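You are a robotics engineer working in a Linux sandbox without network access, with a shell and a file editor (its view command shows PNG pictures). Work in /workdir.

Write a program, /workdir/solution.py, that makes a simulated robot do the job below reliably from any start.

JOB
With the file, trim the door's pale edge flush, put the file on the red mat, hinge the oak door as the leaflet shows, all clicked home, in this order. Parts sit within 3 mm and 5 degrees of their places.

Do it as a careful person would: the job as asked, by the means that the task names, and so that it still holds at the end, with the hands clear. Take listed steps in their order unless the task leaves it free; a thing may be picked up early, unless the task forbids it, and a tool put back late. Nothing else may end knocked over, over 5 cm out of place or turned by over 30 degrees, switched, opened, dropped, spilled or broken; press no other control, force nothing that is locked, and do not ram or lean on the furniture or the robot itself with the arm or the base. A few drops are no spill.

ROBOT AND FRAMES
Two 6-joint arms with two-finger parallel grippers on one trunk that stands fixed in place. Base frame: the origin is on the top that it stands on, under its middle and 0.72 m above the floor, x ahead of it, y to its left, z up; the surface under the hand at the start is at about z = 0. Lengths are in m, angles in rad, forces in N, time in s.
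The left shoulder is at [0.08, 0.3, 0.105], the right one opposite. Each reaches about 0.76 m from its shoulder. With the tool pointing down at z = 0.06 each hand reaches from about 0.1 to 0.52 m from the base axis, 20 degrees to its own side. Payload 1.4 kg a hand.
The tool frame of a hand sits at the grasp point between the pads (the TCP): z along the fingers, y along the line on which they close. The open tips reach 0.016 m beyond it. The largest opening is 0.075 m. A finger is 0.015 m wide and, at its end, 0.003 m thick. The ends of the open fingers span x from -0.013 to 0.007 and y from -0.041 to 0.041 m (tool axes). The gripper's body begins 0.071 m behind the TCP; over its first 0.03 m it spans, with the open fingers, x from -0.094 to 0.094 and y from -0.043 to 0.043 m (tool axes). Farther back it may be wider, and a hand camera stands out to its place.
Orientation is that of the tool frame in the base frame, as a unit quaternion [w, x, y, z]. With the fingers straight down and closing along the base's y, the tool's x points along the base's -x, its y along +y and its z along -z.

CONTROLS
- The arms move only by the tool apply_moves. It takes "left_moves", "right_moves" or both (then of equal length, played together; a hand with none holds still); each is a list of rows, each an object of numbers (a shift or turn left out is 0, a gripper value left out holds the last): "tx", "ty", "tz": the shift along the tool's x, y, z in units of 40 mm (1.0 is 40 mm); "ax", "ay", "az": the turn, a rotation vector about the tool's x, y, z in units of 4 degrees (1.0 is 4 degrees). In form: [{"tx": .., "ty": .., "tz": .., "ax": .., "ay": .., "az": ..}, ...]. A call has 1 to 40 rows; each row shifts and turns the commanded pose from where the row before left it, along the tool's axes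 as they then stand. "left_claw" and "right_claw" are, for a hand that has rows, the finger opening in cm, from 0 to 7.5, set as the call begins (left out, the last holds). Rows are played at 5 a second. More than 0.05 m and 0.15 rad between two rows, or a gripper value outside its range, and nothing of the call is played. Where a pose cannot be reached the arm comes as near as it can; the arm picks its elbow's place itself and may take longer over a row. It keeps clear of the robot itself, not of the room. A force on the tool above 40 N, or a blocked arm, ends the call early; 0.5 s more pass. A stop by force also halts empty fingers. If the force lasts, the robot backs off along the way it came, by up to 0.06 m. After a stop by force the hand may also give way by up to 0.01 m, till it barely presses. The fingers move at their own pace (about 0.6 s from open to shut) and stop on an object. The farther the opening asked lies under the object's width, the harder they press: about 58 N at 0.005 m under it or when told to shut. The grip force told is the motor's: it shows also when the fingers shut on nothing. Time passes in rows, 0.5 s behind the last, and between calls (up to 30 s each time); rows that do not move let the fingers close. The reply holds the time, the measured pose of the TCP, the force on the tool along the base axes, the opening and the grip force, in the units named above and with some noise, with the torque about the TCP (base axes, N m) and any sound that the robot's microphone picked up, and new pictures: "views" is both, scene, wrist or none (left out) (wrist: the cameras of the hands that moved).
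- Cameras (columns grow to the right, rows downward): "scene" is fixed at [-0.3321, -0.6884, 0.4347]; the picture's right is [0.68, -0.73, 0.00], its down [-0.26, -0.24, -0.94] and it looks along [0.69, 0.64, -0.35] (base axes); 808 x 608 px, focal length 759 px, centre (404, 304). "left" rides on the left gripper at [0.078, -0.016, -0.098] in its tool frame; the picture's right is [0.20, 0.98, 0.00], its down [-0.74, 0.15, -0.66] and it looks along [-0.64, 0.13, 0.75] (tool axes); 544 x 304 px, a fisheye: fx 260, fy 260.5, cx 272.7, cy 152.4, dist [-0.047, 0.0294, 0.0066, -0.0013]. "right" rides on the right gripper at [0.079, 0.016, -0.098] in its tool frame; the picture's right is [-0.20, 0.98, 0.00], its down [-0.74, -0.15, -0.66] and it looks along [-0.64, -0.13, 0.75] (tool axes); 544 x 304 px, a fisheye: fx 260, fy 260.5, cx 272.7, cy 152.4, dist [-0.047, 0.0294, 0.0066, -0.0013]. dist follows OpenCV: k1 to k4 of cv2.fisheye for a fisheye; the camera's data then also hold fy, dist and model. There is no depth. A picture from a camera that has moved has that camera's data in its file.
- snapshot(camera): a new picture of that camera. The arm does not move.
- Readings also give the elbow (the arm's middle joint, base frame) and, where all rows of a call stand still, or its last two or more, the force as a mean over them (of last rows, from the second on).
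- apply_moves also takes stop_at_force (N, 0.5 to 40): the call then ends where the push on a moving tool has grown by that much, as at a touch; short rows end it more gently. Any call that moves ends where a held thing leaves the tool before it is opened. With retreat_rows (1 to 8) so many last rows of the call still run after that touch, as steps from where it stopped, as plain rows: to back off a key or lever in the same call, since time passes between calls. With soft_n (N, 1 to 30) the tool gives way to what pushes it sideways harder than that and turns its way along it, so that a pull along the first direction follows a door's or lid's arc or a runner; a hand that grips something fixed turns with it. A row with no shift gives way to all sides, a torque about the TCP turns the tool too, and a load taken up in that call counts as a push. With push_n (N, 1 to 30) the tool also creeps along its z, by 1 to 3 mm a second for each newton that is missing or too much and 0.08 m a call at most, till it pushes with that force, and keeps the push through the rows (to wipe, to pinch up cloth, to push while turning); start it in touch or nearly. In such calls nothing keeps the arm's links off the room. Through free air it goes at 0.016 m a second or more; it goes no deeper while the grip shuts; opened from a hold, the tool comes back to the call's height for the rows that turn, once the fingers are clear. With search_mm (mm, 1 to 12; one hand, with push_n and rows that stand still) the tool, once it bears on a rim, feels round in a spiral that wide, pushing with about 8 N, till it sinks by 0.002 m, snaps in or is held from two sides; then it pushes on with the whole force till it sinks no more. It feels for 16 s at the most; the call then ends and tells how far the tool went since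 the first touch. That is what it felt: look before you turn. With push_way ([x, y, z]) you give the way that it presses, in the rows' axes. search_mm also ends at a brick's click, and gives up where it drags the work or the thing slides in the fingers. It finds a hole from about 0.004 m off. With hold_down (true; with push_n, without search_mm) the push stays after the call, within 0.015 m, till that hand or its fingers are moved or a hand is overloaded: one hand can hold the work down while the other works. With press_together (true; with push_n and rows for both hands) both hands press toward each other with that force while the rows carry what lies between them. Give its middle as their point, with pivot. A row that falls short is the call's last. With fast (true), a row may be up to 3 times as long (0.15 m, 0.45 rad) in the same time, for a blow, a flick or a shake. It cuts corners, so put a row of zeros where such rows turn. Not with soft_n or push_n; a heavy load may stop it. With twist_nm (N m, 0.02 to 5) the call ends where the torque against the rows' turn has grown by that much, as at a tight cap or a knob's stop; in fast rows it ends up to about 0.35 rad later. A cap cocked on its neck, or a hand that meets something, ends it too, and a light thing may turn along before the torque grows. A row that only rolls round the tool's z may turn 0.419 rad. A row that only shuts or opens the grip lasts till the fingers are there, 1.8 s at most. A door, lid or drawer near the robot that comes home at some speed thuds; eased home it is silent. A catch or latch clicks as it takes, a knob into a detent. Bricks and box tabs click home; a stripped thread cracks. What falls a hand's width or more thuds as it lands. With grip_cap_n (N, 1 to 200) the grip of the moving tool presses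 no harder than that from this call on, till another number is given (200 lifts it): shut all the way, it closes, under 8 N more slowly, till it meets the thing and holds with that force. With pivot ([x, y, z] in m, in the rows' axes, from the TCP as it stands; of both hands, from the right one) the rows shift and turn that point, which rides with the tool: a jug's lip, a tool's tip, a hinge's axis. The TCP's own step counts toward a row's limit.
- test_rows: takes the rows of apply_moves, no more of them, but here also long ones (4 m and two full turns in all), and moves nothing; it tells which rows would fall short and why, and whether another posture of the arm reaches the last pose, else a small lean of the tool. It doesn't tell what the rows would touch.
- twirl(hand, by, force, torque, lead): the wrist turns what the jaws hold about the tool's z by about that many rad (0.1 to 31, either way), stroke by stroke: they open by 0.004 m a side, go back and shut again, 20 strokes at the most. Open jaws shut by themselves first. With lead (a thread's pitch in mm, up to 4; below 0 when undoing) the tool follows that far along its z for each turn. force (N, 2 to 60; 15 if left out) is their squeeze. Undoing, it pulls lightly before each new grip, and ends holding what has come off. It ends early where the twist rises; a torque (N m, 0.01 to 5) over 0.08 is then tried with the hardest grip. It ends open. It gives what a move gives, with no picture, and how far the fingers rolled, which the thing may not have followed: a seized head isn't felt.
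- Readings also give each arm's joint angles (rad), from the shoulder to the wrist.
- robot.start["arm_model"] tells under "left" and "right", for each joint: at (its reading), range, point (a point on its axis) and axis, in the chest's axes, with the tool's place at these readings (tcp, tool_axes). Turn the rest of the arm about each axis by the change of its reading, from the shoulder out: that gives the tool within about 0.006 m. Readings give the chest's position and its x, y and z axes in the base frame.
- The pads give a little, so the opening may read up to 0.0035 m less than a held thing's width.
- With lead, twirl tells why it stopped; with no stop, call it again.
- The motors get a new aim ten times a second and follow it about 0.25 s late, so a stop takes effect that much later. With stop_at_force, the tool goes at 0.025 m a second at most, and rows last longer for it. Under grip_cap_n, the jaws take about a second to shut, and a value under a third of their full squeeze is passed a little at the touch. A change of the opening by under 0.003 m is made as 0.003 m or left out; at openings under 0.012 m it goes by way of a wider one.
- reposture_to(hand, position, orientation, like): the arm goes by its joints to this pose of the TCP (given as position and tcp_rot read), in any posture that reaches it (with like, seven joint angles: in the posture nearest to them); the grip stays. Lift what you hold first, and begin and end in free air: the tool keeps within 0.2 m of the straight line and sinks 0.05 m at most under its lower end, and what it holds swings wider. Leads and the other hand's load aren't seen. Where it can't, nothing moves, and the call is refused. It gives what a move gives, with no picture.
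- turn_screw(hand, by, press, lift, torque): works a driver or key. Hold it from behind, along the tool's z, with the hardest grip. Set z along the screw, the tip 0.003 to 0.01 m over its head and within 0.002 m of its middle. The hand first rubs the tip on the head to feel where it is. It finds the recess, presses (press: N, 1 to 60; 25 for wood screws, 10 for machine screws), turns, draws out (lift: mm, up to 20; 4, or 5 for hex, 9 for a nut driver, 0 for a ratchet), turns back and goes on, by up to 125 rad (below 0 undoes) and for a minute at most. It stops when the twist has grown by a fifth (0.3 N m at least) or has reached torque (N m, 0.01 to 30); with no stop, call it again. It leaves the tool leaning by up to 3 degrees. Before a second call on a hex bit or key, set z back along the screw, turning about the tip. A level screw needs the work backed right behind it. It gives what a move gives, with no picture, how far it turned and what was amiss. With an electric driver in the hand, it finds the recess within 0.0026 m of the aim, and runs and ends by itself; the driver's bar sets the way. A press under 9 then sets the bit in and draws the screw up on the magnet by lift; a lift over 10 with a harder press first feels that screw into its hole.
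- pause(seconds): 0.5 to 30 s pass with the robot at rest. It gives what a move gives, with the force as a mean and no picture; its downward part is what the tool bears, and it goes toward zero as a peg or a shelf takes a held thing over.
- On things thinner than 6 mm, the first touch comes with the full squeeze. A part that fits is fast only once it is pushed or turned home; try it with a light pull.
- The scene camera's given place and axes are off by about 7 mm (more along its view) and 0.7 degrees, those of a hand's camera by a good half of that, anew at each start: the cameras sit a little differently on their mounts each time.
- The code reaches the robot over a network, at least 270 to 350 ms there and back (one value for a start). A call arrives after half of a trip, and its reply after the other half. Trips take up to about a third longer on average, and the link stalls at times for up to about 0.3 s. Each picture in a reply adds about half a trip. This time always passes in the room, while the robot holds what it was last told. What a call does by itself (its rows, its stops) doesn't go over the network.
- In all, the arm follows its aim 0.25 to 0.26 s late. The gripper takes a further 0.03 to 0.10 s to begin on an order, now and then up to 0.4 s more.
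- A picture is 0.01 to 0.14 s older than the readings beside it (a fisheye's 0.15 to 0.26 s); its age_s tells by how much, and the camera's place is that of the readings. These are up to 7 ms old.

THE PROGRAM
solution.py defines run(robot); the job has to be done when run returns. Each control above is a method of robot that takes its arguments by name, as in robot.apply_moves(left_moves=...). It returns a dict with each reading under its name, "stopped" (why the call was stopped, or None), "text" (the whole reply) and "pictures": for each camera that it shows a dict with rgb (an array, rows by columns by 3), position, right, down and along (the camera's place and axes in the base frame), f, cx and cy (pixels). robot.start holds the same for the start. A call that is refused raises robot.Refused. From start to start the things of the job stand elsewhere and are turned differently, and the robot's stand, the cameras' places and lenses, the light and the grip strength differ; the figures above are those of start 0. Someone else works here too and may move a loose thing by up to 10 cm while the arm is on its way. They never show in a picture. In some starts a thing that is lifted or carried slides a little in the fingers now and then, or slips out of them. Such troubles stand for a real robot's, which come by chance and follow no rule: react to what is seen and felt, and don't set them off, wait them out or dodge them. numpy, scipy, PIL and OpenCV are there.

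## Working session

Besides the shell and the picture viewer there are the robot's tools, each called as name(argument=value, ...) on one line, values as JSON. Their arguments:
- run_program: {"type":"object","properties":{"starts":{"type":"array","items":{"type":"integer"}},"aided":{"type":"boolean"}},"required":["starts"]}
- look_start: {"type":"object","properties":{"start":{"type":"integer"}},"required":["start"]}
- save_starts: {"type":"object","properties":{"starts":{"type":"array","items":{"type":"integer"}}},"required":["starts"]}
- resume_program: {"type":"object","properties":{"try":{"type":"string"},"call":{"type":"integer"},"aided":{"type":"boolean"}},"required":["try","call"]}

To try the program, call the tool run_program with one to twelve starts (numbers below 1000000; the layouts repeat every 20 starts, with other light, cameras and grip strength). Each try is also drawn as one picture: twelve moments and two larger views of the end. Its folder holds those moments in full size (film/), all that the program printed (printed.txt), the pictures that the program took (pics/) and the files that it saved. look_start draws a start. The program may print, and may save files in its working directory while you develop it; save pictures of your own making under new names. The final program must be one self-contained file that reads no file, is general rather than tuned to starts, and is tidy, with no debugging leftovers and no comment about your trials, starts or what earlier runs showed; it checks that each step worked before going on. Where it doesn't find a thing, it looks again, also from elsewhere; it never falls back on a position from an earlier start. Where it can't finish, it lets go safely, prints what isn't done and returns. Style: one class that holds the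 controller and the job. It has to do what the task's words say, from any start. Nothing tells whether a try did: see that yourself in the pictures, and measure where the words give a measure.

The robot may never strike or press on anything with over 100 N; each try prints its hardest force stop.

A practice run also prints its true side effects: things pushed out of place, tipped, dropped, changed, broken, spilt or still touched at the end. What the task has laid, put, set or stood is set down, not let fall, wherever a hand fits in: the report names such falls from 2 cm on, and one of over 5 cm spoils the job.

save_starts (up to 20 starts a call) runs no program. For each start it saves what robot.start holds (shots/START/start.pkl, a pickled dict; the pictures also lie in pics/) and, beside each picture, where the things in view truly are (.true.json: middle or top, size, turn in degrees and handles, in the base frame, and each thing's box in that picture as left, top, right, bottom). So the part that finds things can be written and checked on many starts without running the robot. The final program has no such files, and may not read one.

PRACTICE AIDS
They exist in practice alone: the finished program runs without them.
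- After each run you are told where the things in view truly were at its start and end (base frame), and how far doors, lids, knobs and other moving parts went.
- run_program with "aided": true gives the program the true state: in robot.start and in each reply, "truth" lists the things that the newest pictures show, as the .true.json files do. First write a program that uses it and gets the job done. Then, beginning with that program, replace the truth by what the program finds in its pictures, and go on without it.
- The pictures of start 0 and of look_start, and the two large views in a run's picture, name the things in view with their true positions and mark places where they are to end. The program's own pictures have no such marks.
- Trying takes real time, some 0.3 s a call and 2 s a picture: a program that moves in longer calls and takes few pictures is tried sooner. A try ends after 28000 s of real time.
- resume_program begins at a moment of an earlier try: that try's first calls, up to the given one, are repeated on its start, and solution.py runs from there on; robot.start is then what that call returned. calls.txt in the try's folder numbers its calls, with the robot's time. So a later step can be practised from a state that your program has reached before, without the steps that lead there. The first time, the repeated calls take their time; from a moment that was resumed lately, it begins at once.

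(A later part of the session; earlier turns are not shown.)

```bash
cd /workdir/dev/src; cat 70_handling.py 80_job.py
```

```text
    # ------------------------------------------------------------------ choosing grips

    def grip_costs(self, hand, shape, frames, room):
        """The cost of each grip on each pose of a part, and that pose's twin which gives it."""
        frames, grips = frames[:, None] @ shape.twins, shape.grips
        closing, along = (frames[..., 2, :3] @ grips.frames[:, :3, axis].T for axis in (1, 2))
        state, twin, grip = np.nonzero((along < -0.62) & (np.abs(closing) < 0.36))
        costs = np.full(along.shape, np.inf)
        costs[state, twin, grip] = self.pose_costs(hand, frames[state, twin] @ grips.frames[grip],
                                                   grips.widths[grip] + FINGER_ROOM, room)
        costs += 3 * np.abs(closing)
        return costs.min(1), costs.argmin(1)

    def resting_poses(self, part):
        """Poses in which a part can be left for a new grip, and what each one costs."""
        shape, frames, costs = part.shape, [], []
        spots = [(CUP_X, CUP_Y), (CUP_X, -CUP_Y)] if shape.name == "hinge" else RESTING_SPOTS
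        for x, y in spots if shape.name != "file" else ():
            if self.is_free(np.array([x, y, height_under(self.floor, np.array([x, y])) + 0.01]), 0.025, part):
                for rest, cost in zip(shape.rests, shape.rest_costs):
                    yaws = np.arange(0.0, 360 / (len(shape.twins) if abs(rest[2, 2]) > 0.99 else 1), 15)
                    frames += list(dropped(shape, pose((x, y, 0), turn_about(EZ, yaws) @ rest), self.floor))
                    costs += [cost] * len(yaws)
        return frames, costs

    def plan(self, part, seat, resting=True, without=None):
        """The next stage of a part's cheapest way to seat: by which hand and grip, from which twin, to where."""
        shape, room = part.shape, self.room(without or part)
        frames, extra = self.resting_poses(part) if resting else ([], [])
        frames, extra = np.array([part.pose, seat] + frames), np.array([np.inf, 0] + extra)
        costs, twins = map(np.array, zip(*(self.grip_costs(hand, shape, frames, room) for hand in HANDS)))
        left = np.where(extra == 0, 0, np.inf)
        for _ in range(4):
            onward = costs + (left + extra)[:, None]
            whole = costs + onward.min(1, keepdims=True) + shape.grips.costs
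            left = np.where(extra == 0, 0, whole.min((0, 2)))
        side, grip = np.unravel_index(whole[:, 0].argmin(), whole[:, 0].shape)
        state = onward[side, :, grip].argmin()
        return Record(cost=left[0], hand=HANDS[side], grip=grip, twin=shape.twins[twins[side, 0, grip]],
                      target=frames[state] @ shape.twins[twins[side, state, grip]], final=state == 1)

    def best_plan(self, part, seat):
        direct = self.plan(part, seat, False)
        return direct if direct.cost < 4 else self.plan(part, seat)

    # ------------------------------------------------------------------ taking and leaving things

    def pick(self, hand, part, grip):
        """Takes a thing by that grip and lifts it; tells whether it is in the hand."""
        shape, arm = part.shape, self.arms[hand]
        frame, width = shape.grips.frames[grip], shape.grips.widths[grip]
        opening, tool = width + (0.025 if shape.name == "file" else FINGER_ROOM), part.pose @ frame
        if not self.travel(hand, backed_off(tool, 0.03), claw=opening, picture=True):
            self.shunned.append((hand, tool))
            return False
        freedom = np.array([1, 1, 0, 0, 0, len(shape.twins) < 3])
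        found, share = self.fit_again(shape, self.look(hand), part.pose, freedom, 0.006 if shape.name == "file" else 0.0025)
        self.note("hover", part, found, share)
        part.sharp = False
        if share > 0.08:
            part.pose = found if len(shape.twins) < 3 else pose(found[:3, 3], part.pose[:3, :3])
        elif not part.trusted:
            part.trusted = True
            return False
        part.trusted = False
        tool = part.pose @ frame
        if self.move(hand, backed_off(tool, 0.012), backed_off(tool, 0.001), step=0.012, rest=1):
            self.settle(hand, tool, 0.0007, 3)
            self.send(hand, [], 1, rest=5, claw=0)
            part.width, part.grip = width, inverse(frame)
            slip = twist_between(part.grip, inverse(self.tool(hand)) @ part.pose)
            arm.held, part.in_hand = part, nudged(part.grip, slip * IN_FINGERS)
            part.taken = part.in_hand
            self.note("shut", part, hand, tool)
            if self.holds(hand) and self.opening(hand) < width + 0.002:
                self.move(hand, shifted(self.tool(hand), 0.022 * EZ), step=0.01, rest=1)
                return self.holds(hand)
        self.shunned.append((hand, tool))
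        self.let_go(hand, opening)
        return False

    def holds(self, hand):
        part = self.arms[hand].held
        return part is not None and self.opening(hand) > part.width - 0.0055

    def held_pose(self, hand):
        return self.tool(hand) @ self.arms[hand].held.in_hand

    def let_go(self, hand, opening):
        """Eases the hand, opens it and takes it up and away."""
        arm = self.arms[hand]
        self.press(hand, TIP, self.tool(hand), np.zeros(3), rest=2)
        if self.holds(hand):
            arm.held.pose = self.held_pose(hand)
        if arm.held is not None:
            arm.held.in_hand, arm.held = None, None
        self.send(hand, [], 1, rest=5, claw=opening)
        tool = self.tool(hand)
        self.move(hand, backed_off(tool, 0.012), backed_off(tool, 0.03), step=0.008)

    def check_grip(self, hand):
        """Looks where the hand is, and how a hinge or the file sits in it; the fingers hide smaller parts."""
        part, view = self.arms[hand].held, self.look(hand)
        close = Record(**dict(vars(view), frame=self.mount(hand)))
        if part.shape.name == "file":
            pinch = apply(part.grip, FILE_GRIP * EX)
            part.creep, part.in_hand, _ = best_turn(part.shape, close, pinch, EY, part.taken, np.arange(-30, 30.1, 1))
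            self.note("in hand", part, part.in_hand, part.creep)
        else:
            found, share = self.fit_again(part.shape, close, part.in_hand, IN_FINGERS, 0.002, ())
            self.note("in hand", part, found, share)
            if part.shape.name == "hinge" and share > 0.12:
                part.in_hand = found
        return view

    def hover(self, hand, frame):
        """Brings the held thing to frame, checked by a look; returns the last view, or None if it cannot."""
        part, view = self.arms[hand].held, None
        for go in (self.travel, self.move, self.move):
            options = dict(picture=True) if go == self.travel else dict(picture=True, rest=2)
            if not go(hand, frame @ inverse(part.in_hand), **options) or not self.holds(hand):
                return None
            view = self.check_grip(hand)
            miss = twist_between(frame, self.held_pose(hand))
            if length(miss[:3]) < 0.006 and length(miss[3:]) < 0.07:
                break
        return view

    def bear(self, hand, frame, forces, **options):
        """Presses with the held thing's lowest point, which is meant to be as in frame."""
        part = self.arms[hand].held
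        lowest = part.in_hand[:3, 3] + part.in_hand[:3, 2] * part.shape.corners[:, 2].min() * (frame[2, 2] > 0.9)
        return self.press(hand, lowest, frame @ inverse(part.in_hand), forces, **options) and self.holds(hand)

    def put_down(self, hand, frame):
        """Sets the held thing down on level ground; tells whether it got there."""
        part = self.arms[hand].held
        if self.hover(hand, shifted(frame, 0.012 * EZ)) is None:
            return False
        if not self.move(hand, shifted(frame, 0.001 * EZ) @ inverse(part.in_hand), step=0.005):
            return False
        self.bear(hand, frame, np.outer((2.5, 4), -EZ), rest=2)
        self.let_go(hand, part.width + FINGER_ROOM + 0.004)
        return True

    # ------------------------------------------------------------------ putting parts into their holes

    def shake(self, hand, frame, way, rows, swing, sweep):
        """Rubs the held part over frame, quickly along way and slowly across it, and looks where it then is.

        Returns how far the arm's readings put it off frame.
        """
        k = np.arange(rows + 1)
        quick = swing * (-1) ** (k // 2) * np.minimum(1, np.minimum((k + 1) / 3, (rows - k) / 5))
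        slow, down = sweep * np.sin(2 * np.pi * k / rows), np.interp(k, (rows - 6, rows), (4.5, 7))
        self.bear(hand, frame, np.c_[quick, slow, down] @ np.array([way, np.cross(EZ, way), -EZ]), rest=1, picture=True)
        drift = self.held_pose(hand)[:3, 3] - frame[:3, 3]
        self.look(hand)
        self.note("shake", hand, frame, drift)
        return drift

    def seek_hole(self, hand, mouth, way):
        """Feels for the hole with the held part, whose pose at the hole's mouth is given; tells whether it sank in."""
        part, lead = self.arms[hand].held, np.zeros(3)
        if not self.move(hand, shifted(mouth, -0.001 * EZ) @ inverse(part.in_hand), step=0.006):
            return False
        for rows, swing, sweep in ((10, 1.8, 0), (38, 2.2, 0.9), (38, 2.6, 1.3)):
            drift = self.shake(hand, shifted(mouth, lead), way, rows, swing, sweep) + lead
            miss = self.held_pose(hand)[:3, 3] - mouth[:3, 3]
            if not self.holds(hand) or length(miss[:2]) > (0.0045 if miss[2] < -0.0018 else 0.007):
                return False
            if miss[2] < -0.0018:
                return True
            lead = lead - 0.6 * np.clip(drift, -0.003, 0.003) * (1, 1, 0)
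        return False

    def push_home(self, hand, spot, tool):
        """Pushes down ever harder with that spot of the tool; tells whether something clicked."""
        clicks = self.clicks
        for forces in ((9, 12, 15, 18), (20, 22), (24, 26)):
            if self.clicks > clicks or not self.press(hand, spot, tool, np.outer(forces, -EZ), rest=3):
                break
            self.note("push", hand, tool, forces[-1])
        return self.clicks > clicks

    def work_home(self, hand, seat, way):
        """Shakes the held part down its hole and pushes it home; tells whether it sits."""
        part = self.arms[hand].held
        for swing in (1.2, 1.7):
            level = 0 if part.shape.name == "hinge" else max(self.held_pose(hand)[2, 3] - seat[2, 3], 0)
            self.shake(hand, shifted(seat, level * EZ), way, 20, swing, swing)
            spot = self.held_pose(hand)[:3, 3]
            if not self.holds(hand):
                return False
            if part.shape.name == "hinge":
                if length(spot - seat[:3, 3]) < 0.004:
                    return True
            elif self.push_home(hand, part.in_hand[:3, 3], pose(spot, seat[:3, :3]) @ inverse(part.in_hand)):
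                return True
        return False

    def tap_home(self, part, seat):
        """Pushes with shut fingertips on a part that stands in its hole; tells whether it clicked."""
        plan = self.plan(Record(**dict(vars(part), pose=seat)), seat, False, part)
        rotation = (plan.target @ part.shape.grips.frames[plan.grip])[:3, :3]
        tip = TIP - 0.0045 * (1 + np.clip(10 * rotation[2, 0], -1, 1)) * EX
        tool = pose(seat[:3, 3] + (part.shape.corners[:, 2].max() + 0.004) * EZ, rotation) @ pose(-tip)
        if not np.isfinite(plan.cost) or not self.travel(plan.hand, shifted(tool, 0.016 * EZ), claw=0, picture=True):
            return False
        self.look(plan.hand)
        self.settle(plan.hand, shifted(tool, 0.007 * EZ), 0.001, 2)
        clicked = self.move(plan.hand, tool, step=0.004) and self.push_home(plan.hand, tip, tool)
        self.press(plan.hand, tip, tool, np.outer((8, 0), -EZ), rest=1)
        self.move(plan.hand, shifted(tool, 0.025 * EZ), step=0.01)
        return clicked

    def withdraw(self, hand):
        k = np.arange(11)
        frames = shifted(self.held_pose(hand), np.outer(k, 0.0015 * EZ))
        part, forces = self.arms[hand].held, np.c_[0.7 * (-1) ** k, 0.7 * (-1) ** (k // 2), 2 + 0 * k] * (k < 8)[:, None]
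        self.press(hand, part.in_hand[:3, 3], frames @ inverse(part.in_hand), forces)

    def insert(self, hand, seat):
        """Puts the held part into its hole and home; tells whether it sits. A part that is stuck is never pulled."""
        part = self.arms[hand].held
        name, depth = part.shape.name, -part.shape.corners[:, 2].min()
        cup = np.array([CUP_X, np.sign(seat[1, 3]) * CUP_Y, seat[2, 3]])
        way = EX if name == "hinge" else unit(seat[:3, 3] - cup)
        for attempt in range(3):
            mouth = shifted(seat, np.r_[self.random.normal(size=2) * 0.0006 * attempt, depth])
            view = self.hover(hand, shifted(mouth, 0.009 * EZ))
            yaw = self.hinge_yaw(view, cup[1]) if view and name == "pin" else 0.0
            if view is None or yaw is None:
                return False
            mouth = shifted(mouth, (turn_about(EZ, yaw) - np.eye(3)) @ (seat[:3, 3] - cup))
            if self.seek_hole(hand, mouth, way):
                home = self.work_home(hand, seat, way)
                if self.holds(hand) and (home or name != "hinge"):
                    self.let_go(hand, part.width + FINGER_ROOM)
                    home = home or self.tap_home(part, seat)
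                    part.pose = seat if home else part.pose
                    return home
            if not self.holds(hand):
                return False
            self.withdraw(hand)
        return False

    def hinge_yaw(self, view, y):
        """How far the hinge in the cup at y is turned (degrees); None if it has to be seated anew."""
        cup = np.array([CUP_X, y, DOOR_TOP])
        hinge = min(self.known("hinge"), key=lambda hinge: length(hinge.pose[:3, 3] - cup))
        if any(pin.seated and length(pin.pose[:3, 3] - cup) < 0.04 for pin in self.known("pin")):
            return 0.0
        yaw, hinge.pose, share = best_turn(hinge.shape, view, cup, EZ, pose(cup), np.arange(-70, 70.1, 0.5))
        self.note("yaw", y, yaw, share)
        hinge.seated = abs(yaw) < 12 and share > 0.05
        return yaw if hinge.seated else None
    # ------------------------------------------------------------------ the job

    def put_aside(self, hand):
        """Leaves what the hand holds on the nearest free place; looks for it if it has slipped out."""
        part, spot = self.arms[hand].held, self.tool(hand)[:3, 3]
        if part is None:
            return
        frames = np.array([part.pose] + self.resting_poses(part)[0])
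        costs = self.pose_costs(hand, frames @ inverse(part.in_hand), part.width + FINGER_ROOM, self.room())
        costs += 10 * length(frames[:, :3, 3] - spot) + 2 * length(twist_between(self.held_pose(hand), frames)[:, 3:])
        for frame in frames[np.argsort(costs)[:3]]:
            if self.holds(hand) and self.leave(hand, frame):
                return
        spot = self.tool(hand)[:3, 3]
        self.let_go(hand, 0.06)
        self.find_again(part, spot)

    def leave(self, hand, frame):
        in_cup = self.arms[hand].held.shape.name == "hinge" and frame[2, 3] > DOOR_TOP - 0.003
        return self.insert(hand, frame) if in_cup else self.put_down(hand, frame)

    def advance(self, part, seat):
        """Takes a loose thing one stage on its way to seat, and leaves the hand empty; tells whether it is there."""
        if not part.sharp and not self.examine(part):
            self.find_again(part, part.pose[:3, 3])
            return False
        plan = self.best_plan(part, seat)
        self.note("plan", part, plan)
        if not np.isfinite(plan.cost):
            part.sharp = False
            return False
        part.pose = part.pose @ plan.twin
        done = self.pick(plan.hand, part, plan.grip)
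        if done and plan.final and part.shape.name != "file":
            part.seated = done = self.insert(plan.hand, plan.target)
        elif done:
            done = self.leave(plan.hand, plan.target)
        self.put_aside(plan.hand)
        return done and plan.final

    def hinge_door(self):
        """Fits hinges, pins and covers in the leaflet's order; returns what is not done."""
        seats = [Record(name=name, pose=pose(np.add((CUP_X, y, DOOR_TOP), offset)), part=None, tries=0)
                 for name, offsets in SEATS.items() for y in (-CUP_Y, CUP_Y) for offset in offsets]
        while True:
            empty = [seat for seat in seats if not any(
                part.seated and length(part.pose[:3, 3] - seat.pose[:3, 3]) < 0.005 for part in self.known(seat.name))]
            if not empty:
                return None
            seat = min((seat for seat in empty if seat.name == empty[0].name), key=lambda seat: seat.tries // 8)
            if all(part.seated for part in self.known(seat.name)):
                self.find([seat.name])
            loose = [part for part in self.known(seat.name) if not part.seated]
            if not loose or seat.tries >= 16:
                return f"not every {seat.name} is fitted, and the steps after that are left"
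            if not any(part is seat.part for part in loose):
                seat.part = min(loose, key=lambda part: self.plan(part, seat.pose, False).cost)
            seat.tries += 1
            self.advance(seat.part, seat.pose)

    def proud_places(self):
        """Where along the door's edge the pale band still stands over the top, or could not be seen."""
        ys = np.arange(-0.144, 0.145, 0.002)
        ridges, distances = np.ones(len(ys)), np.full(len(ys), 0.26)
        for y, swerve in ((-0.1, 10), (0, 20), (0.1, 25), (-0.12, -10), (0.12, -10), (-0.05, 30), (0.05, -20)):
            if (distances[np.abs(ys - y) < 0.05] >= 0.26).any():
                for view in self.views_of(np.array([EDGE_X, y, DOOR_TOP]), (swerve,), 0.18, True):
                    ridge, seen = ridge_heights(view, ys)
                    distance = length(np.stack(np.broadcast_arrays(EDGE_X, ys, DOOR_TOP), 1) - view.frame[:3, 3])
                    nearer = seen & (distance < distances)
                    ridges[nearer], distances[nearer] = ridge[nearer], distance[nearer]
        self.note("ridges", ridges)
        return ys[np.convolve(ridges > 0.13, np.ones(9), "same") >= 7]

    def stroke_costs(self, in_hand, ends, room):
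        """For strokes between the ends at each of several yaws: their cost, and the file's poses at the ends."""
        yaws, ys = combinations(np.arange(-45.0, 76, 5), ends)
        frames = filing_pose(ys, yaws)
        costs = self.pose_costs("right", frames @ inverse(in_hand), 0.025, room) + np.abs(yaws - 50) / 80
        handle = self.shapes["file"].outline[self.shapes["file"].outline[:, 0] < FILE_GRIP - 0.02]
        costs[gap_under(room[2], apply(frames, handle)) < 0.002] = np.inf
        return costs.reshape(-1, len(ends)).sum(1), frames.reshape(-1, len(ends), 4, 4)

    def filing_grip(self, file, stretches):
        """The grip, from the handle's side, that suits both the file as it lies and the strokes; None if none does."""
        grips, room = file.shape.grips, self.room(file)
        costs = self.grip_costs("right", file.shape, file.pose[None], room)[0][0]
        usable = np.flatnonzero(np.isfinite(costs) & (grips.frames[:, 0, 0] < 0) & (grips.frames[:, 0, 2] > 0.25))
        totals = [costs[grip] + sum(min(self.stroke_costs(inverse(grips.frames[grip]), ends, room)[0].min(), 50)
                                    for ends in stretches) + 30 * abs(grips.frames[grip, 0, 2] - 0.42) for grip in usable]
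        return usable[np.argmin(totals)] if totals else None

    def file_stretch(self, ends):
        """Draws the held file to and fro over a stretch of the edge; tells whether the grip was still fit for it."""
        file = self.arms["right"].held
        costs, frames = self.stroke_costs(file.in_hand, ends, self.room())
        first, last = frames[costs.argmin()]
        self.note("stretch", ends, heading(first), costs.min())
        if not np.isfinite(costs.min()) or self.hover("right", shifted(first, 0.015 * EZ)) is None:
            return self.holds("right")
        if abs(file.creep) > 8:
            return False
        shares = np.tile((0, 1 / 3, 2 / 3, 1, 1, 1, 2 / 3, 1 / 3, 0, 0), 4)
        drags = np.tile((1, 1, 1, 1, 0.7, -1, -1, -1, -1, -0.7), 4)
        frames = shifted(first, np.outer(shares, last[:3, 3] - first[:3, 3]))
        contact = apply(file.in_hand @ inverse(first), np.array([EDGE_X, ends[0], DOOR_TOP]))
        self.move("right", first @ inverse(file.in_hand), step=0.008)
        for _ in range(4):
            if not self.holds("right") or not self.press("right", contact, frames @ inverse(file.in_hand),
                                                         np.outer(drags, 3 * EY) - 5.5 * EZ):
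                break
            self.note("stroked", first)
        if self.holds("right"):
            self.move("right", shifted(self.tool("right"), 0.012 * EZ), step=0.01)
        return self.holds("right")

    def trim_edge(self):
        """Files the edge flush and leaves the file on the mat; returns what is not done."""
        bounds = np.linspace(-DOOR_HALF[1], DOOR_HALF[1] - 0.027, 7)
        stretches = [(first - 0.005, last + 0.005) for first, last in (*zip(bounds, bounds[1:]), bounds[-1] - (0.015, 0))]
        rest, todo = laid_file(self.shapes["file"], (0, MAT_Y, 0), 30.0, self.floor), stretches
        for _ in range(20):
            self.find(["file"])
            if self.missing("file"):
                return "the file was not found"
            file = self.known("file")[0]
            if not file.sharp and not self.examine(file):
                self.find_again(file, file.pose[:3, 3])
                continue
            on_mat = (np.abs(twist_between(rest, file.pose)) < (0.02, 0.02, 0.004, 0.2, 0.05, 0.2)).all()
            if on_mat and not todo:
                return None
            grip = self.filing_grip(file, todo) if todo else None
            if grip is None:
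                self.advance(file, rest)
                continue
            if self.pick("right", file, grip):
                while todo and self.file_stretch(todo[0]):
                    todo = todo[1:]
            if self.holds("right"):
                self.put_down("right", rest)
            self.put_aside("right")
            if not todo:
                places = self.proud_places()
                todo = [ends for ends in stretches if ((places > ends[0] + 0.004) & (places < ends[1] - 0.004)).any()]
        return "the edge is not flush all along" if todo else "the file is not on the mat"

    def do_job(self):
        """Returns what is not done, or None."""
        if not self.get_bearings():
            return "the job board was not found"
        self.search(list(HOLDERS), NEAR_SPOTS, (0,))
        trouble = self.trim_edge()
        if trouble:
            return trouble + ", so the door is not hinged"
        self.find(list(HOLDERS))
        return self.hinge_door()

    def run(self):
        try:
            trouble = self.do_job()
        except self.robot.Refused as refusal:
            trouble = f"the robot refused a move ({refusal})"
        for hand in sorted(HANDS, key=lambda hand: self.arms[hand].parked):
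            self.put_aside(hand)
            if self.arms[hand].sighted:
                self.park(hand)
        print(f"Not done: {trouble}." if trouble else "The edge is flush, the file is on the mat and the door is hinged.")


def run(robot):
    DoorJob(robot).run()
```

```bash
cd /workdir/dev/src; cat 30_shapes.py; cat ../exp.py
```

```text
# ---------------------------------------------------------------------- the shapes of things


def rectangle(x_from, x_to, half_width):
    return [(x_to, half_width), (x_from, half_width), (x_from, -half_width), (x_to, -half_width)]


def circle(radius, x=0.0, count=20):
    return ring((x, 0, 0), radius, count)[0][:, :2]


def prism(outline, low, high, shade=0, axes=np.eye(3)):
    """A convex solid along the third of axes; its shade is 1 if it is pale, -1 if it is dark and 0 if it mirrors."""
    bottom, top = (np.c_[outline, np.full(len(outline), z)] @ axes for z in (low, high))
    normals = np.vstack([unit(np.cross(np.roll(top, -1, 0) - top, axes[2])), axes[2], -axes[2]])
    edges = [line(rim[i - 1], rim[i], 0.002) for rim in (bottom, top) for i in range(len(rim))]
    rims = sum(len(points) for points, _ in edges)
    edges += [line(first, second, 0.002) for first, second in zip(bottom, top)]
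    points, tangents = (np.vstack(part) for part in zip(*edges))
    return Record(normals=normals, offsets=(normals * np.vstack([top, top[0], bottom[0]])).sum(1),
                  points=points, tangents=tangents, corners=np.vstack([bottom, top]), shade=shade,
                  sharp=(np.arange(len(points)) < rims) | (len(outline) < 12))


def front_of(solids, points, way):
    """For sight lines through points, along way to the eye: how far ahead the nearest surface is, and its shade."""
    ahead, shade = np.full(len(points), -np.inf), np.zeros(len(points))
    for solid in solids:
        slopes = solid.normals @ way + 1e-12
        steps = (solid.offsets - points @ solid.normals.T) / slopes
        enter, leave = steps[:, slopes < 0].max(1), steps[:, slopes > 0].min(1)
        nearer = (enter < leave) & (leave > ahead)
        ahead[nearer], shade[nearer] = leave[nearer], solid.shade
    return ahead, shade


def edge_table(solids, count, middle, radius):
    """For each way of looking, in steps of 10 degrees, count points within radius of middle on the edges that show.

    A row holds the point, the way across the edge to its paler side, the length that it stands
    for (mm), and whether the paler side is known.
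    """
    points, tangents = np.vstack([s.points for s in solids]), np.vstack([s.tangents for s in solids])
    near = length(points - middle) <= radius
    points, tangents, sharp = points[near], tangents[near], np.concatenate([solid.sharp for solid in solids])[near]
    table = np.zeros((19, 36, count, 8), np.float32)
    for row, column in np.ndindex(19, 36):
        way = turn_about(EZ, 10.0 * column) @ turn_about(EY, 10.0 * row + 0.1) @ EZ
        across = np.cross(tangents, way)
        (first, shade), (second, other) = (front_of(solids, points + side * 1e-4 * unit(across), way) for side in (1, -1))
        rim = np.minimum(first, second) < -0.01
        shown = (np.maximum(first, second) < np.where(sharp, 0.0008, 0.002)) & (sharp | rim)
        weights = 2 * length(across) * shown * np.where(rim | (shade != other), 1, np.where(shade < 0, 0.15, 0.6))
        picked = np.searchsorted(np.cumsum(weights), (np.arange(count) + 0.5) / count * weights.sum())
        table[row, column] = np.c_[points, unit(across) * np.where(shade < other, -1, 1)[:, None],
                                   np.full(len(points), weights.sum() / count), shade != other][picked]
    return table


def make_grips(choices):
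    """Tool poses on a part, with their widths and costs.

    A choice gives the line that the fingers close on, the width, the point between the pads, how far
    the tips reach beyond it, and a cost; the tool may stand at any angle round that line.
    """
    angles, frames = np.arange(0.0, 360.0, 4.0), []
    for closing, _, middle, depth, _ in choices:
        along = np.roll(closing, 1)
        rotations = turn_about(closing, angles) @ np.c_[np.cross(closing, along), closing, along]
        frames.append(pose(middle, rotations) @ pose((0.3 * depth - 0.0015, 0, depth - TIP[2])))
    widths, costs = (np.repeat([choice[i] for choice in choices], len(angles)) for i in (1, 4))
    return Record(frames=np.concatenate(frames), widths=widths, costs=costs)


def make_shape(name, solids, count, rests, turns, grips, focus=None):
    """A kind of thing, which looks the same in so many turns about z.

    The keys of rests are the angles about x in which it can lie, the values the cost of leaving it so on its way.
    Focus is the middle and radius of the piece that is sought in pictures, if that is not all of it.
    """
    corners, costs = np.vstack([solid.corners for solid in solids]), list(rests.values())
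    rests, twins = turn_about(EX, np.array(list(rests), float)), turn_about(EZ, np.arange(turns) * 360.0 / turns)
    middle, radius = focus or ((corners.min(0) + corners.max(0)) / 2, length(np.ptp(corners, axis=0)) / 2)
    return Record(name=name, solids=solids, table=edge_table(solids, count, middle, radius), corners=corners,
                  outline=np.vstack([corners] + [solid.points[::6] for solid in solids]),
                  middle=middle, radius=radius,
                  rests=rests, rest_costs=costs, ups=(rests[:, 2] @ twins).reshape(-1, 3), twins=pose(rotation=twins),
                  grips=make_grips(grips))


def make_shapes():
    """Each part's origin lies on the face that it is seated with."""
    flange = [(0.018, 0.017), (-0.001, 0.032), (-0.0185, 0.032), (-0.0185, -0.032), (-0.001, -0.032), (0.018, -0.017)]
    hinge = [prism(circle(0.017), -0.011, 0), prism(flange, 0, 0.0026),
             prism(rectangle(-0.0128, 0.011, 0.0104), 0.0026, FLANGE_TOP, -1),
             prism(rectangle(-0.0036, 0.0085, 0.006), FLANGE_TOP, 0.0126),
             prism(rectangle(0.0085, 0.069, 0.0075), 0.008, ARM_TOP - 0.0002),
             prism(rectangle(SLOT_X - 0.0102, SLOT_X + 0.0105, 0.003), ARM_TOP - 0.0002, ARM_TOP),
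             prism(circle(0.0035, 0.0635, 12), ARM_TOP - 0.0002, ARM_TOP)]
    hinge_grips = [(closing, 0.015, (x, 0, 0.016), 0.005, cost)
                   for closing in (EY, -EY) for x, cost in ((0.023, 0), (0.034, 0.5))]
    pin = [prism(circle(0.0065), 0, 0.0095, 1), prism(circle(0.0022, count=12), -0.0117, 0, 1)]
    pin_grips = [(EY, 0.013, (0, 0, 0.0055), depth, cost) for depth, cost in ((0.0035, 0), (0.0016, 0.4))]
    pin_grips += [(closing, 0.022, (0, 0, -0.001), 0.004, 2) for closing in (EZ, -EZ)]
    cover = [prism(rectangle(-0.0182, 0.0182, 0.0079), 0, 0.0073, -1),
             prism(rectangle(-0.01, 0.01, 0.0025), -0.0061, 0, -1)]
    cover_grips = [(closing, width, (0, 0, z), depth, cost + more)
                   for closing, width, cost in ((EY, 0.016, 0), (EX, 0.037, 0.4))
                   for z, depth, more in ((0.0042, 0.0024, 0), (0.0053, 0.0013, 0.5))]
    along_x = np.array([EY, EZ, EX])
    blade = [(0.1885, 0.0118), (-0.06, 0.0118), (-0.0746, 0.005), (-0.0746, -0.005), (-0.06, -0.0118), (0.1885, -0.0118)]
    file = [prism(blade, -0.0027, 0.0027), prism(circle(0.0073, count=12), -0.086, -0.0746, 1, along_x),
            prism(circle(0.0105, count=12), -0.14, -0.086, -1, along_x),
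            prism(circle(0.011, count=12), -0.1885, -0.14, -1, along_x)]
    file_grips = [(closing, 0.025, (FILE_GRIP, 0, 0), 0.0055, 0) for closing in (EY, -EY)]
    return {"file": make_shape("file", file, 100, {0: 2}, 1, file_grips, (-0.078 * EX, 0.028)),
            "hinge": make_shape("hinge", hinge, 160, {0: 2}, 1, hinge_grips),
            "pin": make_shape("pin", pin, 50, {0: 2, 90: 2, 180: 2}, 24, pin_grips),
            "cover": make_shape("cover", cover, 64, {0: 2, 41: 5, 90: 2, 180: 2}, 2, cover_grips)}


def make_gripper():
    """Points on the outside of the shut gripper, the side (1, -1 or 0) to which each one opens, and the room it needs."""
    levels = np.array([16, 13, 10, 6, 1, -5, -13, -22, -32, -43, -57, -72]) / 1000
    z, share, outer, side = combinations(levels, (0, 0.5, 1), (0, 1), (1, -1))
    table = np.array(FINGER)[::-1].T
    back, front, thick = (np.interp(z, table[0], column) for column in table[1:])
    body = np.c_[tuple(combinations((-0.097, -0.06, -0.025, 0.014), (-0.047, 0, 0.047), (-0.068, -0.1)))]
    wrist = np.c_[tuple(combinations((-0.085, -0.005), (-0.04, 0.04), (-0.15, -0.22)))]
    ways = unit(np.c_[tuple(combinations(*[(-1, 0, 1)] * 3))])
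    camera = 0.022 * ways + (0.078, 0, -0.098) + 0.016 * np.sign(ways) * EY
    points = np.vstack([np.c_[back + share * (front - back), side * outer * thick, z], body, wrist, camera])
    return Record(points=points, sides=np.r_[side, np.zeros(len(points) - len(side))],
                  margins=0.04 * np.clip(TIP[2] - 0.01 - points[:, 2] + 0.5 * np.abs(points[:, 0]), 0, None))


def map_cells(points):
    return (points[..., 1::-1] - MAP_CORNER[::-1]) * 1000


def height_under(heights, points):
    cells = np.clip(np.rint(map_cells(points)).astype(np.int32), 0, (MAP_SIZE[1] - 1, MAP_SIZE[0] - 1))
    return heights[cells[..., 1], cells[..., 0]]


def draw_level(heights, outline, height, middle=(0, 0)):
    cells = np.rint(map_cells(np.add(outline, middle)) * 16).astype(np.int32)
    cv2.fillConvexPoly(heights, cv2.convexHull(cells), height, shift=4)


def make_floor():
    """The heights of table, board and door. Holes are drawn wide, so that their parts fit in with ease."""
    floor = np.zeros(MAP_SIZE, np.float32)
    draw_level(floor, rectangle(-BOARD_HALF[0], *BOARD_HALF), BOARD_TOP)
    draw_level(floor, rectangle(-MAT_HALF[0], *MAT_HALF), MAT_TOP, (0, MAT_Y))
    for x, y in zip(*combinations((-0.1, 0.1), (-0.15, 0.15))):
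        draw_level(floor, rectangle(-0.016, 0.016, 0.016), 0.041, (DOOR_X + x, y))
    draw_level(floor, rectangle(-DOOR_HALF[0], *DOOR_HALF), DOOR_TOP, (DOOR_X, 0))
    for y in (CUP_Y, -CUP_Y):
        draw_level(floor, circle(CUP_RADIUS + 0.002), 0.038, (CUP_X, y))
    for middle in HOLDERS["hinge"]:
        draw_level(floor, circle(CUP_RADIUS + 0.002), 0.006, middle)
        draw_level(floor, rectangle(0.053, 0.063, 0.005), 0.026, middle)
    for middle in HOLDERS["pin"]:
        draw_level(floor, circle(0.004), 0.005, middle)
    for middle in HOLDERS["cover"]:
        draw_level(floor, rectangle(-0.012, 0.012, 0.004), 0.011, middle)
    return floor


def widened(heights, cells):
    return cv2.dilate(heights, cv2.getStructuringElement(cv2.MORPH_ELLIPSE, (2 * cells + 1,) * 2))


def gap_under(heights, points):
    return (points[..., 2] - height_under(heights, points)).min(-1)


def dropped(shape, frames, floor):
    """The part's poses, raised or lowered until it touches the floor."""
    return shifted(frames, -gap_under(floor, apply(frames, shape.corners))[..., None] * EZ)


def laid_file(shape, spot, yaw, floor):
    """The pose in which the file comes to rest over spot."""
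    frames = pose(spot, turn_about(EZ, yaw) @ turn_about(EY, np.arange(-20, 20, 0.25)))
    frames = shifted(frames, -gap_under(floor, apply(frames, shape.outline))[:, None] * EZ)
    return frames[apply(frames, FILE_BALANCE * EX)[:, 2].argmin()]


def filing_pose(y, yaw):
    """The file with its tip a little raised, touching the door's edge at y just beyond the fingers."""
    ahead = 0.006 + (0.004 + 0.003 * np.abs(np.sin(np.radians(yaw)))) / np.cos(np.radians(yaw))
    contact = np.stack(np.broadcast_arrays(FILE_GRIP + ahead, -0.0125 * np.sign(yaw), -0.003), -1)
    edge = np.stack(np.broadcast_arrays(EDGE_X, y, DOOR_TOP), -1)
    return pose(edge, turn_about(EZ, yaw) @ turn_about(EY, -3.5)) @ pose(-contact)


# ---------------------------------------------------------------------- fitting shapes to pictures


def make_window(view, spot, radius, boxes=(BOARD_BOX, DOOR_BOX)):
    """What a view shows round spot, as a plain camera would see it: edge maps at three blurs.

    A map holds the way to the paler side, as long as the edge is sure, and how far the sight reaches.
    """
    eye, focal = view.frame[:3, 3], 300.0
    along = unit(spot - eye)
    right = unit(np.cross(view.frame[:3, 1], along))
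    frame = pose(eye, np.c_[right, np.cross(along, right), along])
    half = int(min(focal * radius / length(spot - eye), 160)) + 6
    steps = np.arange(-half, half + 1) / focal
    rays = plane_grid(steps, steps, 1.0).transpose(1, 0, 2) @ frame[:3, :3].T
    pixels = project(view, eye + rays)
    colours = sample(view.rgb, pixels, mode=cv2.INTER_CUBIC).astype(np.float32)
    light = cv2.GaussianBlur(colours, (0, 0), 5) + 12
    reach = np.min([box_entry(eye, rays, *box) for box in boxes], 0).clip(0, 2) + 0.001 if boxes else 2
    free = 1 - cv2.dilate(sample(view.gripper, pixels, 1, cv2.INTER_NEAREST), np.ones((5, 5), np.uint8))
    maps = []
    for blur in (3.0, 1.7, 0.9):
        smooth = cv2.GaussianBlur(colours, (0, 0), blur)
        slope = (cv2.Scharr(smooth, -1, 1, 0) + 1j * cv2.Scharr(smooth, -1, 0, 1)) * (blur + 1) / 16 / light
        way = np.sqrt((slope ** 2).mean(-1))
        way *= np.where((way * slope[..., 2].conj()).real < 0, -1, 1) * free
        way /= cv2.dilate(np.abs(way), np.ones((int(3 * blur) | 3,) * 2, np.uint8)) + 0.05
        maps.append(np.dstack([way.real, way.imag, reach * free]).astype(np.float32))
    return Record(back=inverse(frame), focal=focal, half=half, maps=maps, colours=colours)


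def edge_match(shape, window, frames, level):
    """For each pose of the part: the length of its edges that the window confirms, and of those in sight (mm)."""
    local = (window.back @ frames).astype(np.float32)
    way = unit(-(apply(local, shape.middle)[:, None] @ local[:, :3, :3])[:, 0])
    rows = shape.table[np.rint(np.degrees(np.arccos(way[:, 2].clip(-1, 1))) / 10).astype(int),
                       np.rint(np.degrees(np.arctan2(way[:, 1], way[:, 0])) / 10).astype(int) % 36]
    rows = rows[:, ::1 if level else 2]
    points, across = apply(local, rows[..., :3]), rows[..., 3:6] @ local[:, :2, :3].transpose(0, 2, 1)
    found = sample(window.maps[level], points[..., :2] * (window.focal / points[..., 2:]) + window.half)
    along = found[..., 0] * across[..., 0] + found[..., 1] * across[..., 1]
    along = np.where(rows[..., 7] > 0, np.maximum(along, 0), np.abs(along))
    weights = rows[..., 6] * (points[..., 2] < found[..., 2]) * (1 if level else 2)
    return (weights * along ** 3 / (found[..., 0] ** 2 + found[..., 1] ** 2 + 1e-6)).sum(1), weights.sum(1)


def fit_score(shape, windows, frames, level):
    return sum(np.dot((1, -0.3), edge_match(shape, window, frames, level)) for window in windows)


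def best_turn(shape, view, pivot, axis, frame, angles, boxes=()):
    """The one of the angles (degrees) about axis through pivot that suits the view best, that pose and its share."""
    frames = pose(pivot, turn_about(axis, angles)) @ shifted(frame, -pivot)
    middles = apply(frames, shape.middle)
    windows = [make_window(view, middles.mean(0), shape.radius + length(np.ptp(middles, axis=0)) / 2, boxes)]
    best = np.argmax(sum(fit_score(shape, windows, frames, level) for level in (1, 2)) - 0.3 * np.abs(angles).clip(0, 30))
    return angles[best], frames[best], fit_score(shape, windows, frames[[best]], 2)[0] / shape.table[..., 6].sum(-1).mean()


def rest_cost(shape, frames, floor):
    """Counts against poses that sink into the floor, float over it, lean or are upside down."""
    gap = gap_under(floor, apply(frames, shape.corners)) * 1000
    lean = np.degrees(np.arccos((frames[:, 2, :3] @ shape.ups.T).max(1).clip(-1, 1)))
    faults = 2 * np.clip(-gap - 1, 0, 8) + np.clip(gap - 1, 0, 6) + np.minimum(lean / 3, 3) + 2 * (frames[:, 2, 2] < -0.9)
    return shape.radius * 80 * faults


def fit_shape(shape, windows, frames, cost, random, freedom=np.ones(6), stages=((0, 40), (1, 14), (2, 5), (2, 2))):
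    """Climbs from the best of these poses to the one that suits the windows; returns it and its score."""
    for stage, (level, keep) in enumerate(stages):
        scores = fit_score(shape, windows, frames, level) - cost(frames)
        best = np.argsort(-scores)[:keep]
        frames, scores, brood = frames[best], scores[best], 160 // len(best) + 4
        for _ in range(8):
            sizes = 0.003 * 0.55 ** stage * random.uniform(0.3, 1, (len(frames), brood, 1)) ** 2
            twists = random.normal(size=(len(frames), brood, 6)) * sizes * np.repeat([1, 1.2 / shape.radius], 3)
            twists[:, ::2] *= (1, 1, 0, 0, 0, 1)
            middles = frames @ pose(shape.middle)
            tried = (nudged(middles[:, None], twists * freedom) @ pose(-shape.middle)).reshape(-1, 4, 4)
            results = (fit_score(shape, windows, tried, level) - cost(tried)).reshape(-1, brood)
            better = results.max(1) > scores
            frames[better] = tried[np.arange(len(frames)) * brood + results.argmax(1)][better]
            scores = np.maximum(scores, results.max(1))
    return frames[scores.argmax()], scores.max()


def rest_guesses(shape, rest, spot, spread, count, floor, random):
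    """Poses in which the part might lie within spread of spot."""
    leans = random.normal(size=(count, 3)) * (0.28, 0.28, 0) * (random.random((count, 1)) < 0.5)
    rotations = turn_about(EZ, random.uniform(0, 360, count)) @ turn(leans) @ rest
    middles = spot + random.uniform(-spread, spread, (count, 3))
    return dropped(shape, pose(middles - rotations @ shape.middle, rotations), floor)


def levelled(shape, frame):
    """A fitted pose without the small lean that a fit leaves; a round part's y axis is laid level."""
    if len(shape.twins) > 2:
        side = unit(np.cross(frame[:3, 2], EZ))
        frame = pose(frame[:3, 3], np.c_[np.cross(side, frame[:3, 2]), side, frame[:3, 2]])
    ups = shape.ups @ frame[:3, :3].T
    lean = np.cross(ups[ups[:, 2].argmax()], EZ)
    if length(lean) > 0.003 / (shape.radius + 0.004):
        return frame
    return nudged(frame @ pose(shape.middle), np.r_[0, 0, 0, lean]) @ pose(-shape.middle)


def in_sight(view, spots):
    """Whether neither the gripper nor the board hides these spots from the view."""
    eye, spots = view.frame[:3, 3], np.asarray(spots)
    hidden = sample(view.gripper, project(view, spots).reshape((1, 1, 2) if spots.ndim == 1 else (len(spots), -1, 2)),
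                    1, cv2.INTER_NEAREST).reshape(spots.shape[:-1])
    return (hidden == 0) & unblocked(eye, spots)


def unblocked(eyes, spots):
    return np.minimum(box_entry(eyes, spots - eyes, *BOARD_BOX), box_entry(eyes, spots - eyes, *DOOR_BOX)) > 1


def grid_colours(view, grid):
    """The logarithms of the colours that the view shows on a grid, and where it shows them."""
    colours = np.log(cv2.GaussianBlur(sample(view.smooth, project(view, grid)), (0, 0), 1.1) + 12)
    return colours, in_sight(view, grid) & (length(grid - view.frame[:3, 3]) < 0.42)


def file_marks(view, grid):
    """How much darker, and how much greyer, than both its sides each point of the grid is; and whether it shows."""
    colours, seen = grid_colours(view, grid)
    disc = cv2.getStructuringElement(cv2.MORPH_ELLIPSE, (19, 19))
    marks = [cv2.morphologyEx(image * seen, cv2.MORPH_BLACKHAT, disc)
             for image in (colours[..., 0], colours[..., 0] - colours[..., 2])]
    return np.dstack([marks[0].clip(0, 1), (2 * marks[1]).clip(0, 1), np.ones(seen.shape, np.float32)]) * seen[..., None]


def ridge_heights(view, ys):
    """How much a pale line stands out along the door's near edge at each of ys, and whether the view can tell."""
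    edge, steps = np.stack(np.broadcast_arrays(EDGE_X, ys, DOOR_TOP), 1), np.arange(-0.0035, 0.0061, 0.0005)
    sight = unit(edge - view.frame[:3, 3])
    grid = edge[:, None] + steps[:, None] * unit(np.cross(sight, EY))[:, None]
    light = np.log(cv2.blur(sample(view.smooth, project(view, grid))[..., 1], (1, 5)) + 8)
    before, behind = np.minimum.accumulate(light, 1), np.minimum.accumulate(light[:, ::-1], 1)[:, ::-1]
    free = in_sight(view, grid - 0.01 * sight[:, None]).all(1) & (sight[:, 0] > 0.27)
    return (light - np.maximum(before, behind))[:, 4:-5].max(1), cv2.erode(np.uint8(free), np.ones((9, 1)))[:, 0] > 0


def blobs(view, grid, shade):
    """Small pale or dark patches on the grid that are less brown than wood, as (strength, spot)."""
    colours, seen = grid_colours(view, grid)
    image = shade * (colours[..., 2] if shade > 0 else colours.mean(2))
    around = np.maximum(*(cv2.morphologyEx(image, cv2.MORPH_OPEN, np.ones(size)) for size in ((27, 1), (1, 27))))
    if seen.sum() < 100:
        return []
    brown = colours[..., 0] - colours[..., 2]
    neutral = np.clip((max(np.percentile(brown[seen], 90), 0.45) - brown - 0.06) / 0.1, 0, 1)
    strength = cv2.GaussianBlur((image - around) * neutral * cv2.erode(np.uint8(seen), None), (0, 0), 2 - shade / 2)
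    peaks = (strength == cv2.dilate(strength, np.ones((9, 9)))) & (strength > 0.08)
    return list(zip(strength[peaks], grid[peaks]))

import os, time, glob
from util import *
class Cap(Exception): pass
class Spy:
    """counts calls, keeps replies"""
    def __init__(s,robot,n=0): s.n0=n; s.cap=10**9; s.t0=time.time(); s.wait=0; s.tcap=10**9; s.r=robot; s.start=robot.start; s.Refused=robot.Refused; s.n=n; s.job=None; s.last=robot.start; s.truth=robot.start.get('truth') or []
    def __getattr__(s,name):
        f=getattr(s.r,name)
        def g(**k):
            if s.n-s.n0>=s.cap or time.time()-s.t0>s.tcap: raise Cap()
            t=time.time(); o=f(**k); s.wait+=time.time()-t; s.n+=1; s.last=o
            with open('log.pkl','ab') as F: pickle.dump((s.n,name,k,{a:b for a,b in o.items() if a!='pictures'}),F)
            if 'truth' in o and o.get('pictures'): s.truth=o['truth']
            odd=[l[:170] for l in o['text'].split('\n') if 'heard' in l or 'out of reach' in l]
            if o.get('stopped') or odd: say(s.n,'!!',(o.get('stopped') or '')[:170],*odd)
            return o
        return g
def say(*a):
    with open('trace.txt','a') as F: print(*a,file=F)
def mm(v,k=1): return np.round(np.asarray(v)*1e3,k).tolist() if k else np.round(np.asarray(v)*1e3).astype(int).tolist()
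def tw(a,b): return np.round(twist_between(a,b)*[1e3,1e3,1e3,57.3,57.3,57.3],1).tolist()
def tilt(F): return np.degrees(np.arccos(np.clip(F[2,2],-1,1)))
def tp(T): return 'y%.0f p%.0f s%.0f'%(np.degrees(np.arctan2(-T[0,1],T[1,1])),np.degrees(np.arcsin(-T[2,0])),np.degrees(np.arcsin(T[2,1])))
def ps(F): return '%s t%.0f h%.0f'%(mm(F[:3,3],0),tilt(F),heading(F))
class Exp(DoorJob):
    def __init__(s,robot,resume=None):
        if resume:
            s.__dict__.update(load(resume)); n=s.robot; s.robot=Spy(robot,n[0]); s.robot.start=n[1]; s.nv=1000; s.reading=robot.start
            s.shapes,s.floor,s.gripper=make_shapes(),make_floor(),make_gripper()
            for p in s.parts: p.shape=s.shapes[p.shape.name]; p.trusted=getattr(p,'trusted',False)
            s.clicks=0
            for a in s.arms.values(): a.side=getattr(a,'side',None)
        else:
            super().__init__(Spy(robot)); s.nv=0
            s.num=int(os.getcwd().split('start')[1].split('_')[0]); s.origin=true_board(s.num)
    def checkpoint(s,name):
        d=dict(s.__dict__); d['robot']=(s.robot.n,s.robot.start)
        for k in ('shapes','floor','gripper'): d.pop(k)
        pickle.dump(d,open(f'ck_{name}.pkl','wb')); (name[0]!='p') and say('checkpoint',name,'call',s.robot.n,s.clock())
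    def look(s,hand,*a,**k):
        v=super().look(hand,*a,**k); s.nv+=1
        d=Record(**{k:x for k,x in vars(v).items() if k not in('smooth','blocked','gripper')}); d.truth=s.robot.truth; d.origin=s.origin; d.opening=s.opening(hand); d.call=s.robot.n
        d.mount=s.mount(hand); h=s.arms[hand].held; d.held=h and (h.shape.name,h.in_hand); d.parts=[(p.shape.name,p.pose,p.seated) for p in s.parts if p is not h]
        pickle.dump(d,open(f'v{s.nv:03d}.pkl','wb')); s.last=v
        if v.agree<.6 or length(v.twist[:3])>.003 and s.nv>8 and not np.any(s.arms[hand].strain): say(s.robot.n,f'   look v{s.nv} agree {v.agree:.2f} twist',mm(v.twist[:3]))
        return v
    def vs(s,shape,F):
        L=[t for t in s.robot.truth if t['name'].split()[-1]==shape.name and 'goal' not in t['name']]
        if not L or F is None: return 'no truth'
        c=apply(F,shape.corners); c=(c.min(0)+c.max(0))/2 if 0 else apply(F,shape.middle)
        t=min(L,key=lambda t:length(np.array(t['centre'])-s.origin-c))
        return 'err %s t%s y%s'%(mm(c+s.origin-t['centre']),t['tilt'],t['yaw'])
    def note(s,what,*a):
        n=s.robot.n
        if what in('examine','hover'): p,F,sh=a; say(n,f'v{s.nv}',what,p.shape.name,F is not None and ps(F),'share %.2f'%sh,s.vs(p.shape,F),*(['moved',tw(p.pose,F)] if what=='hover' else []))
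        elif what=='in hand':
            p,F,sh=a; h=[h for h in HANDS if s.arms[h].held is p][0]; d=tw(p.in_hand,F)
            say(n,f'v{s.nv}',' in hand',d[0::2],'share %.2f'%sh,'agree %.2f'%s.last.agree,ps(s.tool(h)@F),s.vs(p.shape,s.tool(h)@F))
        elif what=='shut': p,h,T=a; say(n,' shut miss',tw(T,s.tool(h)),'w',s.opening(h))
        elif what=='shake': h,F,d=a; H=s.held_pose(h); say(n,f'v{s.nv}   shake drift',mm(d),'seen',tw(F,H),'agree %.2f'%s.last.agree,s.vs(s.arms[h].held.shape,H))
        elif what=='push': say(n,'   push',a[2],tw(a[1],s.tool(a[0]))[:3],'F',s.reading[a[0]+'_force'])
        elif what=='stroked':
            d=tw(a[0],s.held_pose('right'))
            if max(map(abs,d))>7: say(n,'   stroked',d)
        elif what=='plan':
            p,q=a; G=p.shape.grips.frames[q.grip]; s.checkpoint(f'p{n}')
            say(n,'PLAN',p.shape.name,ps(p.pose),'c %.1f'%q.cost,q.hand,'g',q.grip//90,tp(p.pose@q.twin@G),'->',ps(q.target),tp(q.target@G),'final' if q.final else 'stage')
        elif what=='ridges': say(n,'ridges',np.round(a[0][::5]*100).astype(int).tolist())
        else: say(n,'  ',what,*[np.round(x,3) if not isinstance(x,str) else x for x in a])
    def trim_edge(s):
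        s.checkpoint('trim'); return super().trim_edge()
    def hinge_door(s):
        s.checkpoint('hinge'); return super().hinge_door()

    def clock(s): return 'real %.0f wait %.0f cpu %.0f'%(time.time()-s.robot.t0,s.robot.wait,time.process_time())
    def go(s,f,calls=700,secs=2400):
        import cProfile,traceback
        s.robot.cap,s.robot.tcap=calls,secs; pr=cProfile.Profile(time.process_time)
        try: say('RESULT',pr.runcall(f))
        except Cap: say('CAPPED')
        except Exception: say(traceback.format_exc())
        pr.dump_stats('prof'); say('end call',s.robot.n,s.clock()); print(*open('trace.txt').readlines()[-2:])
```

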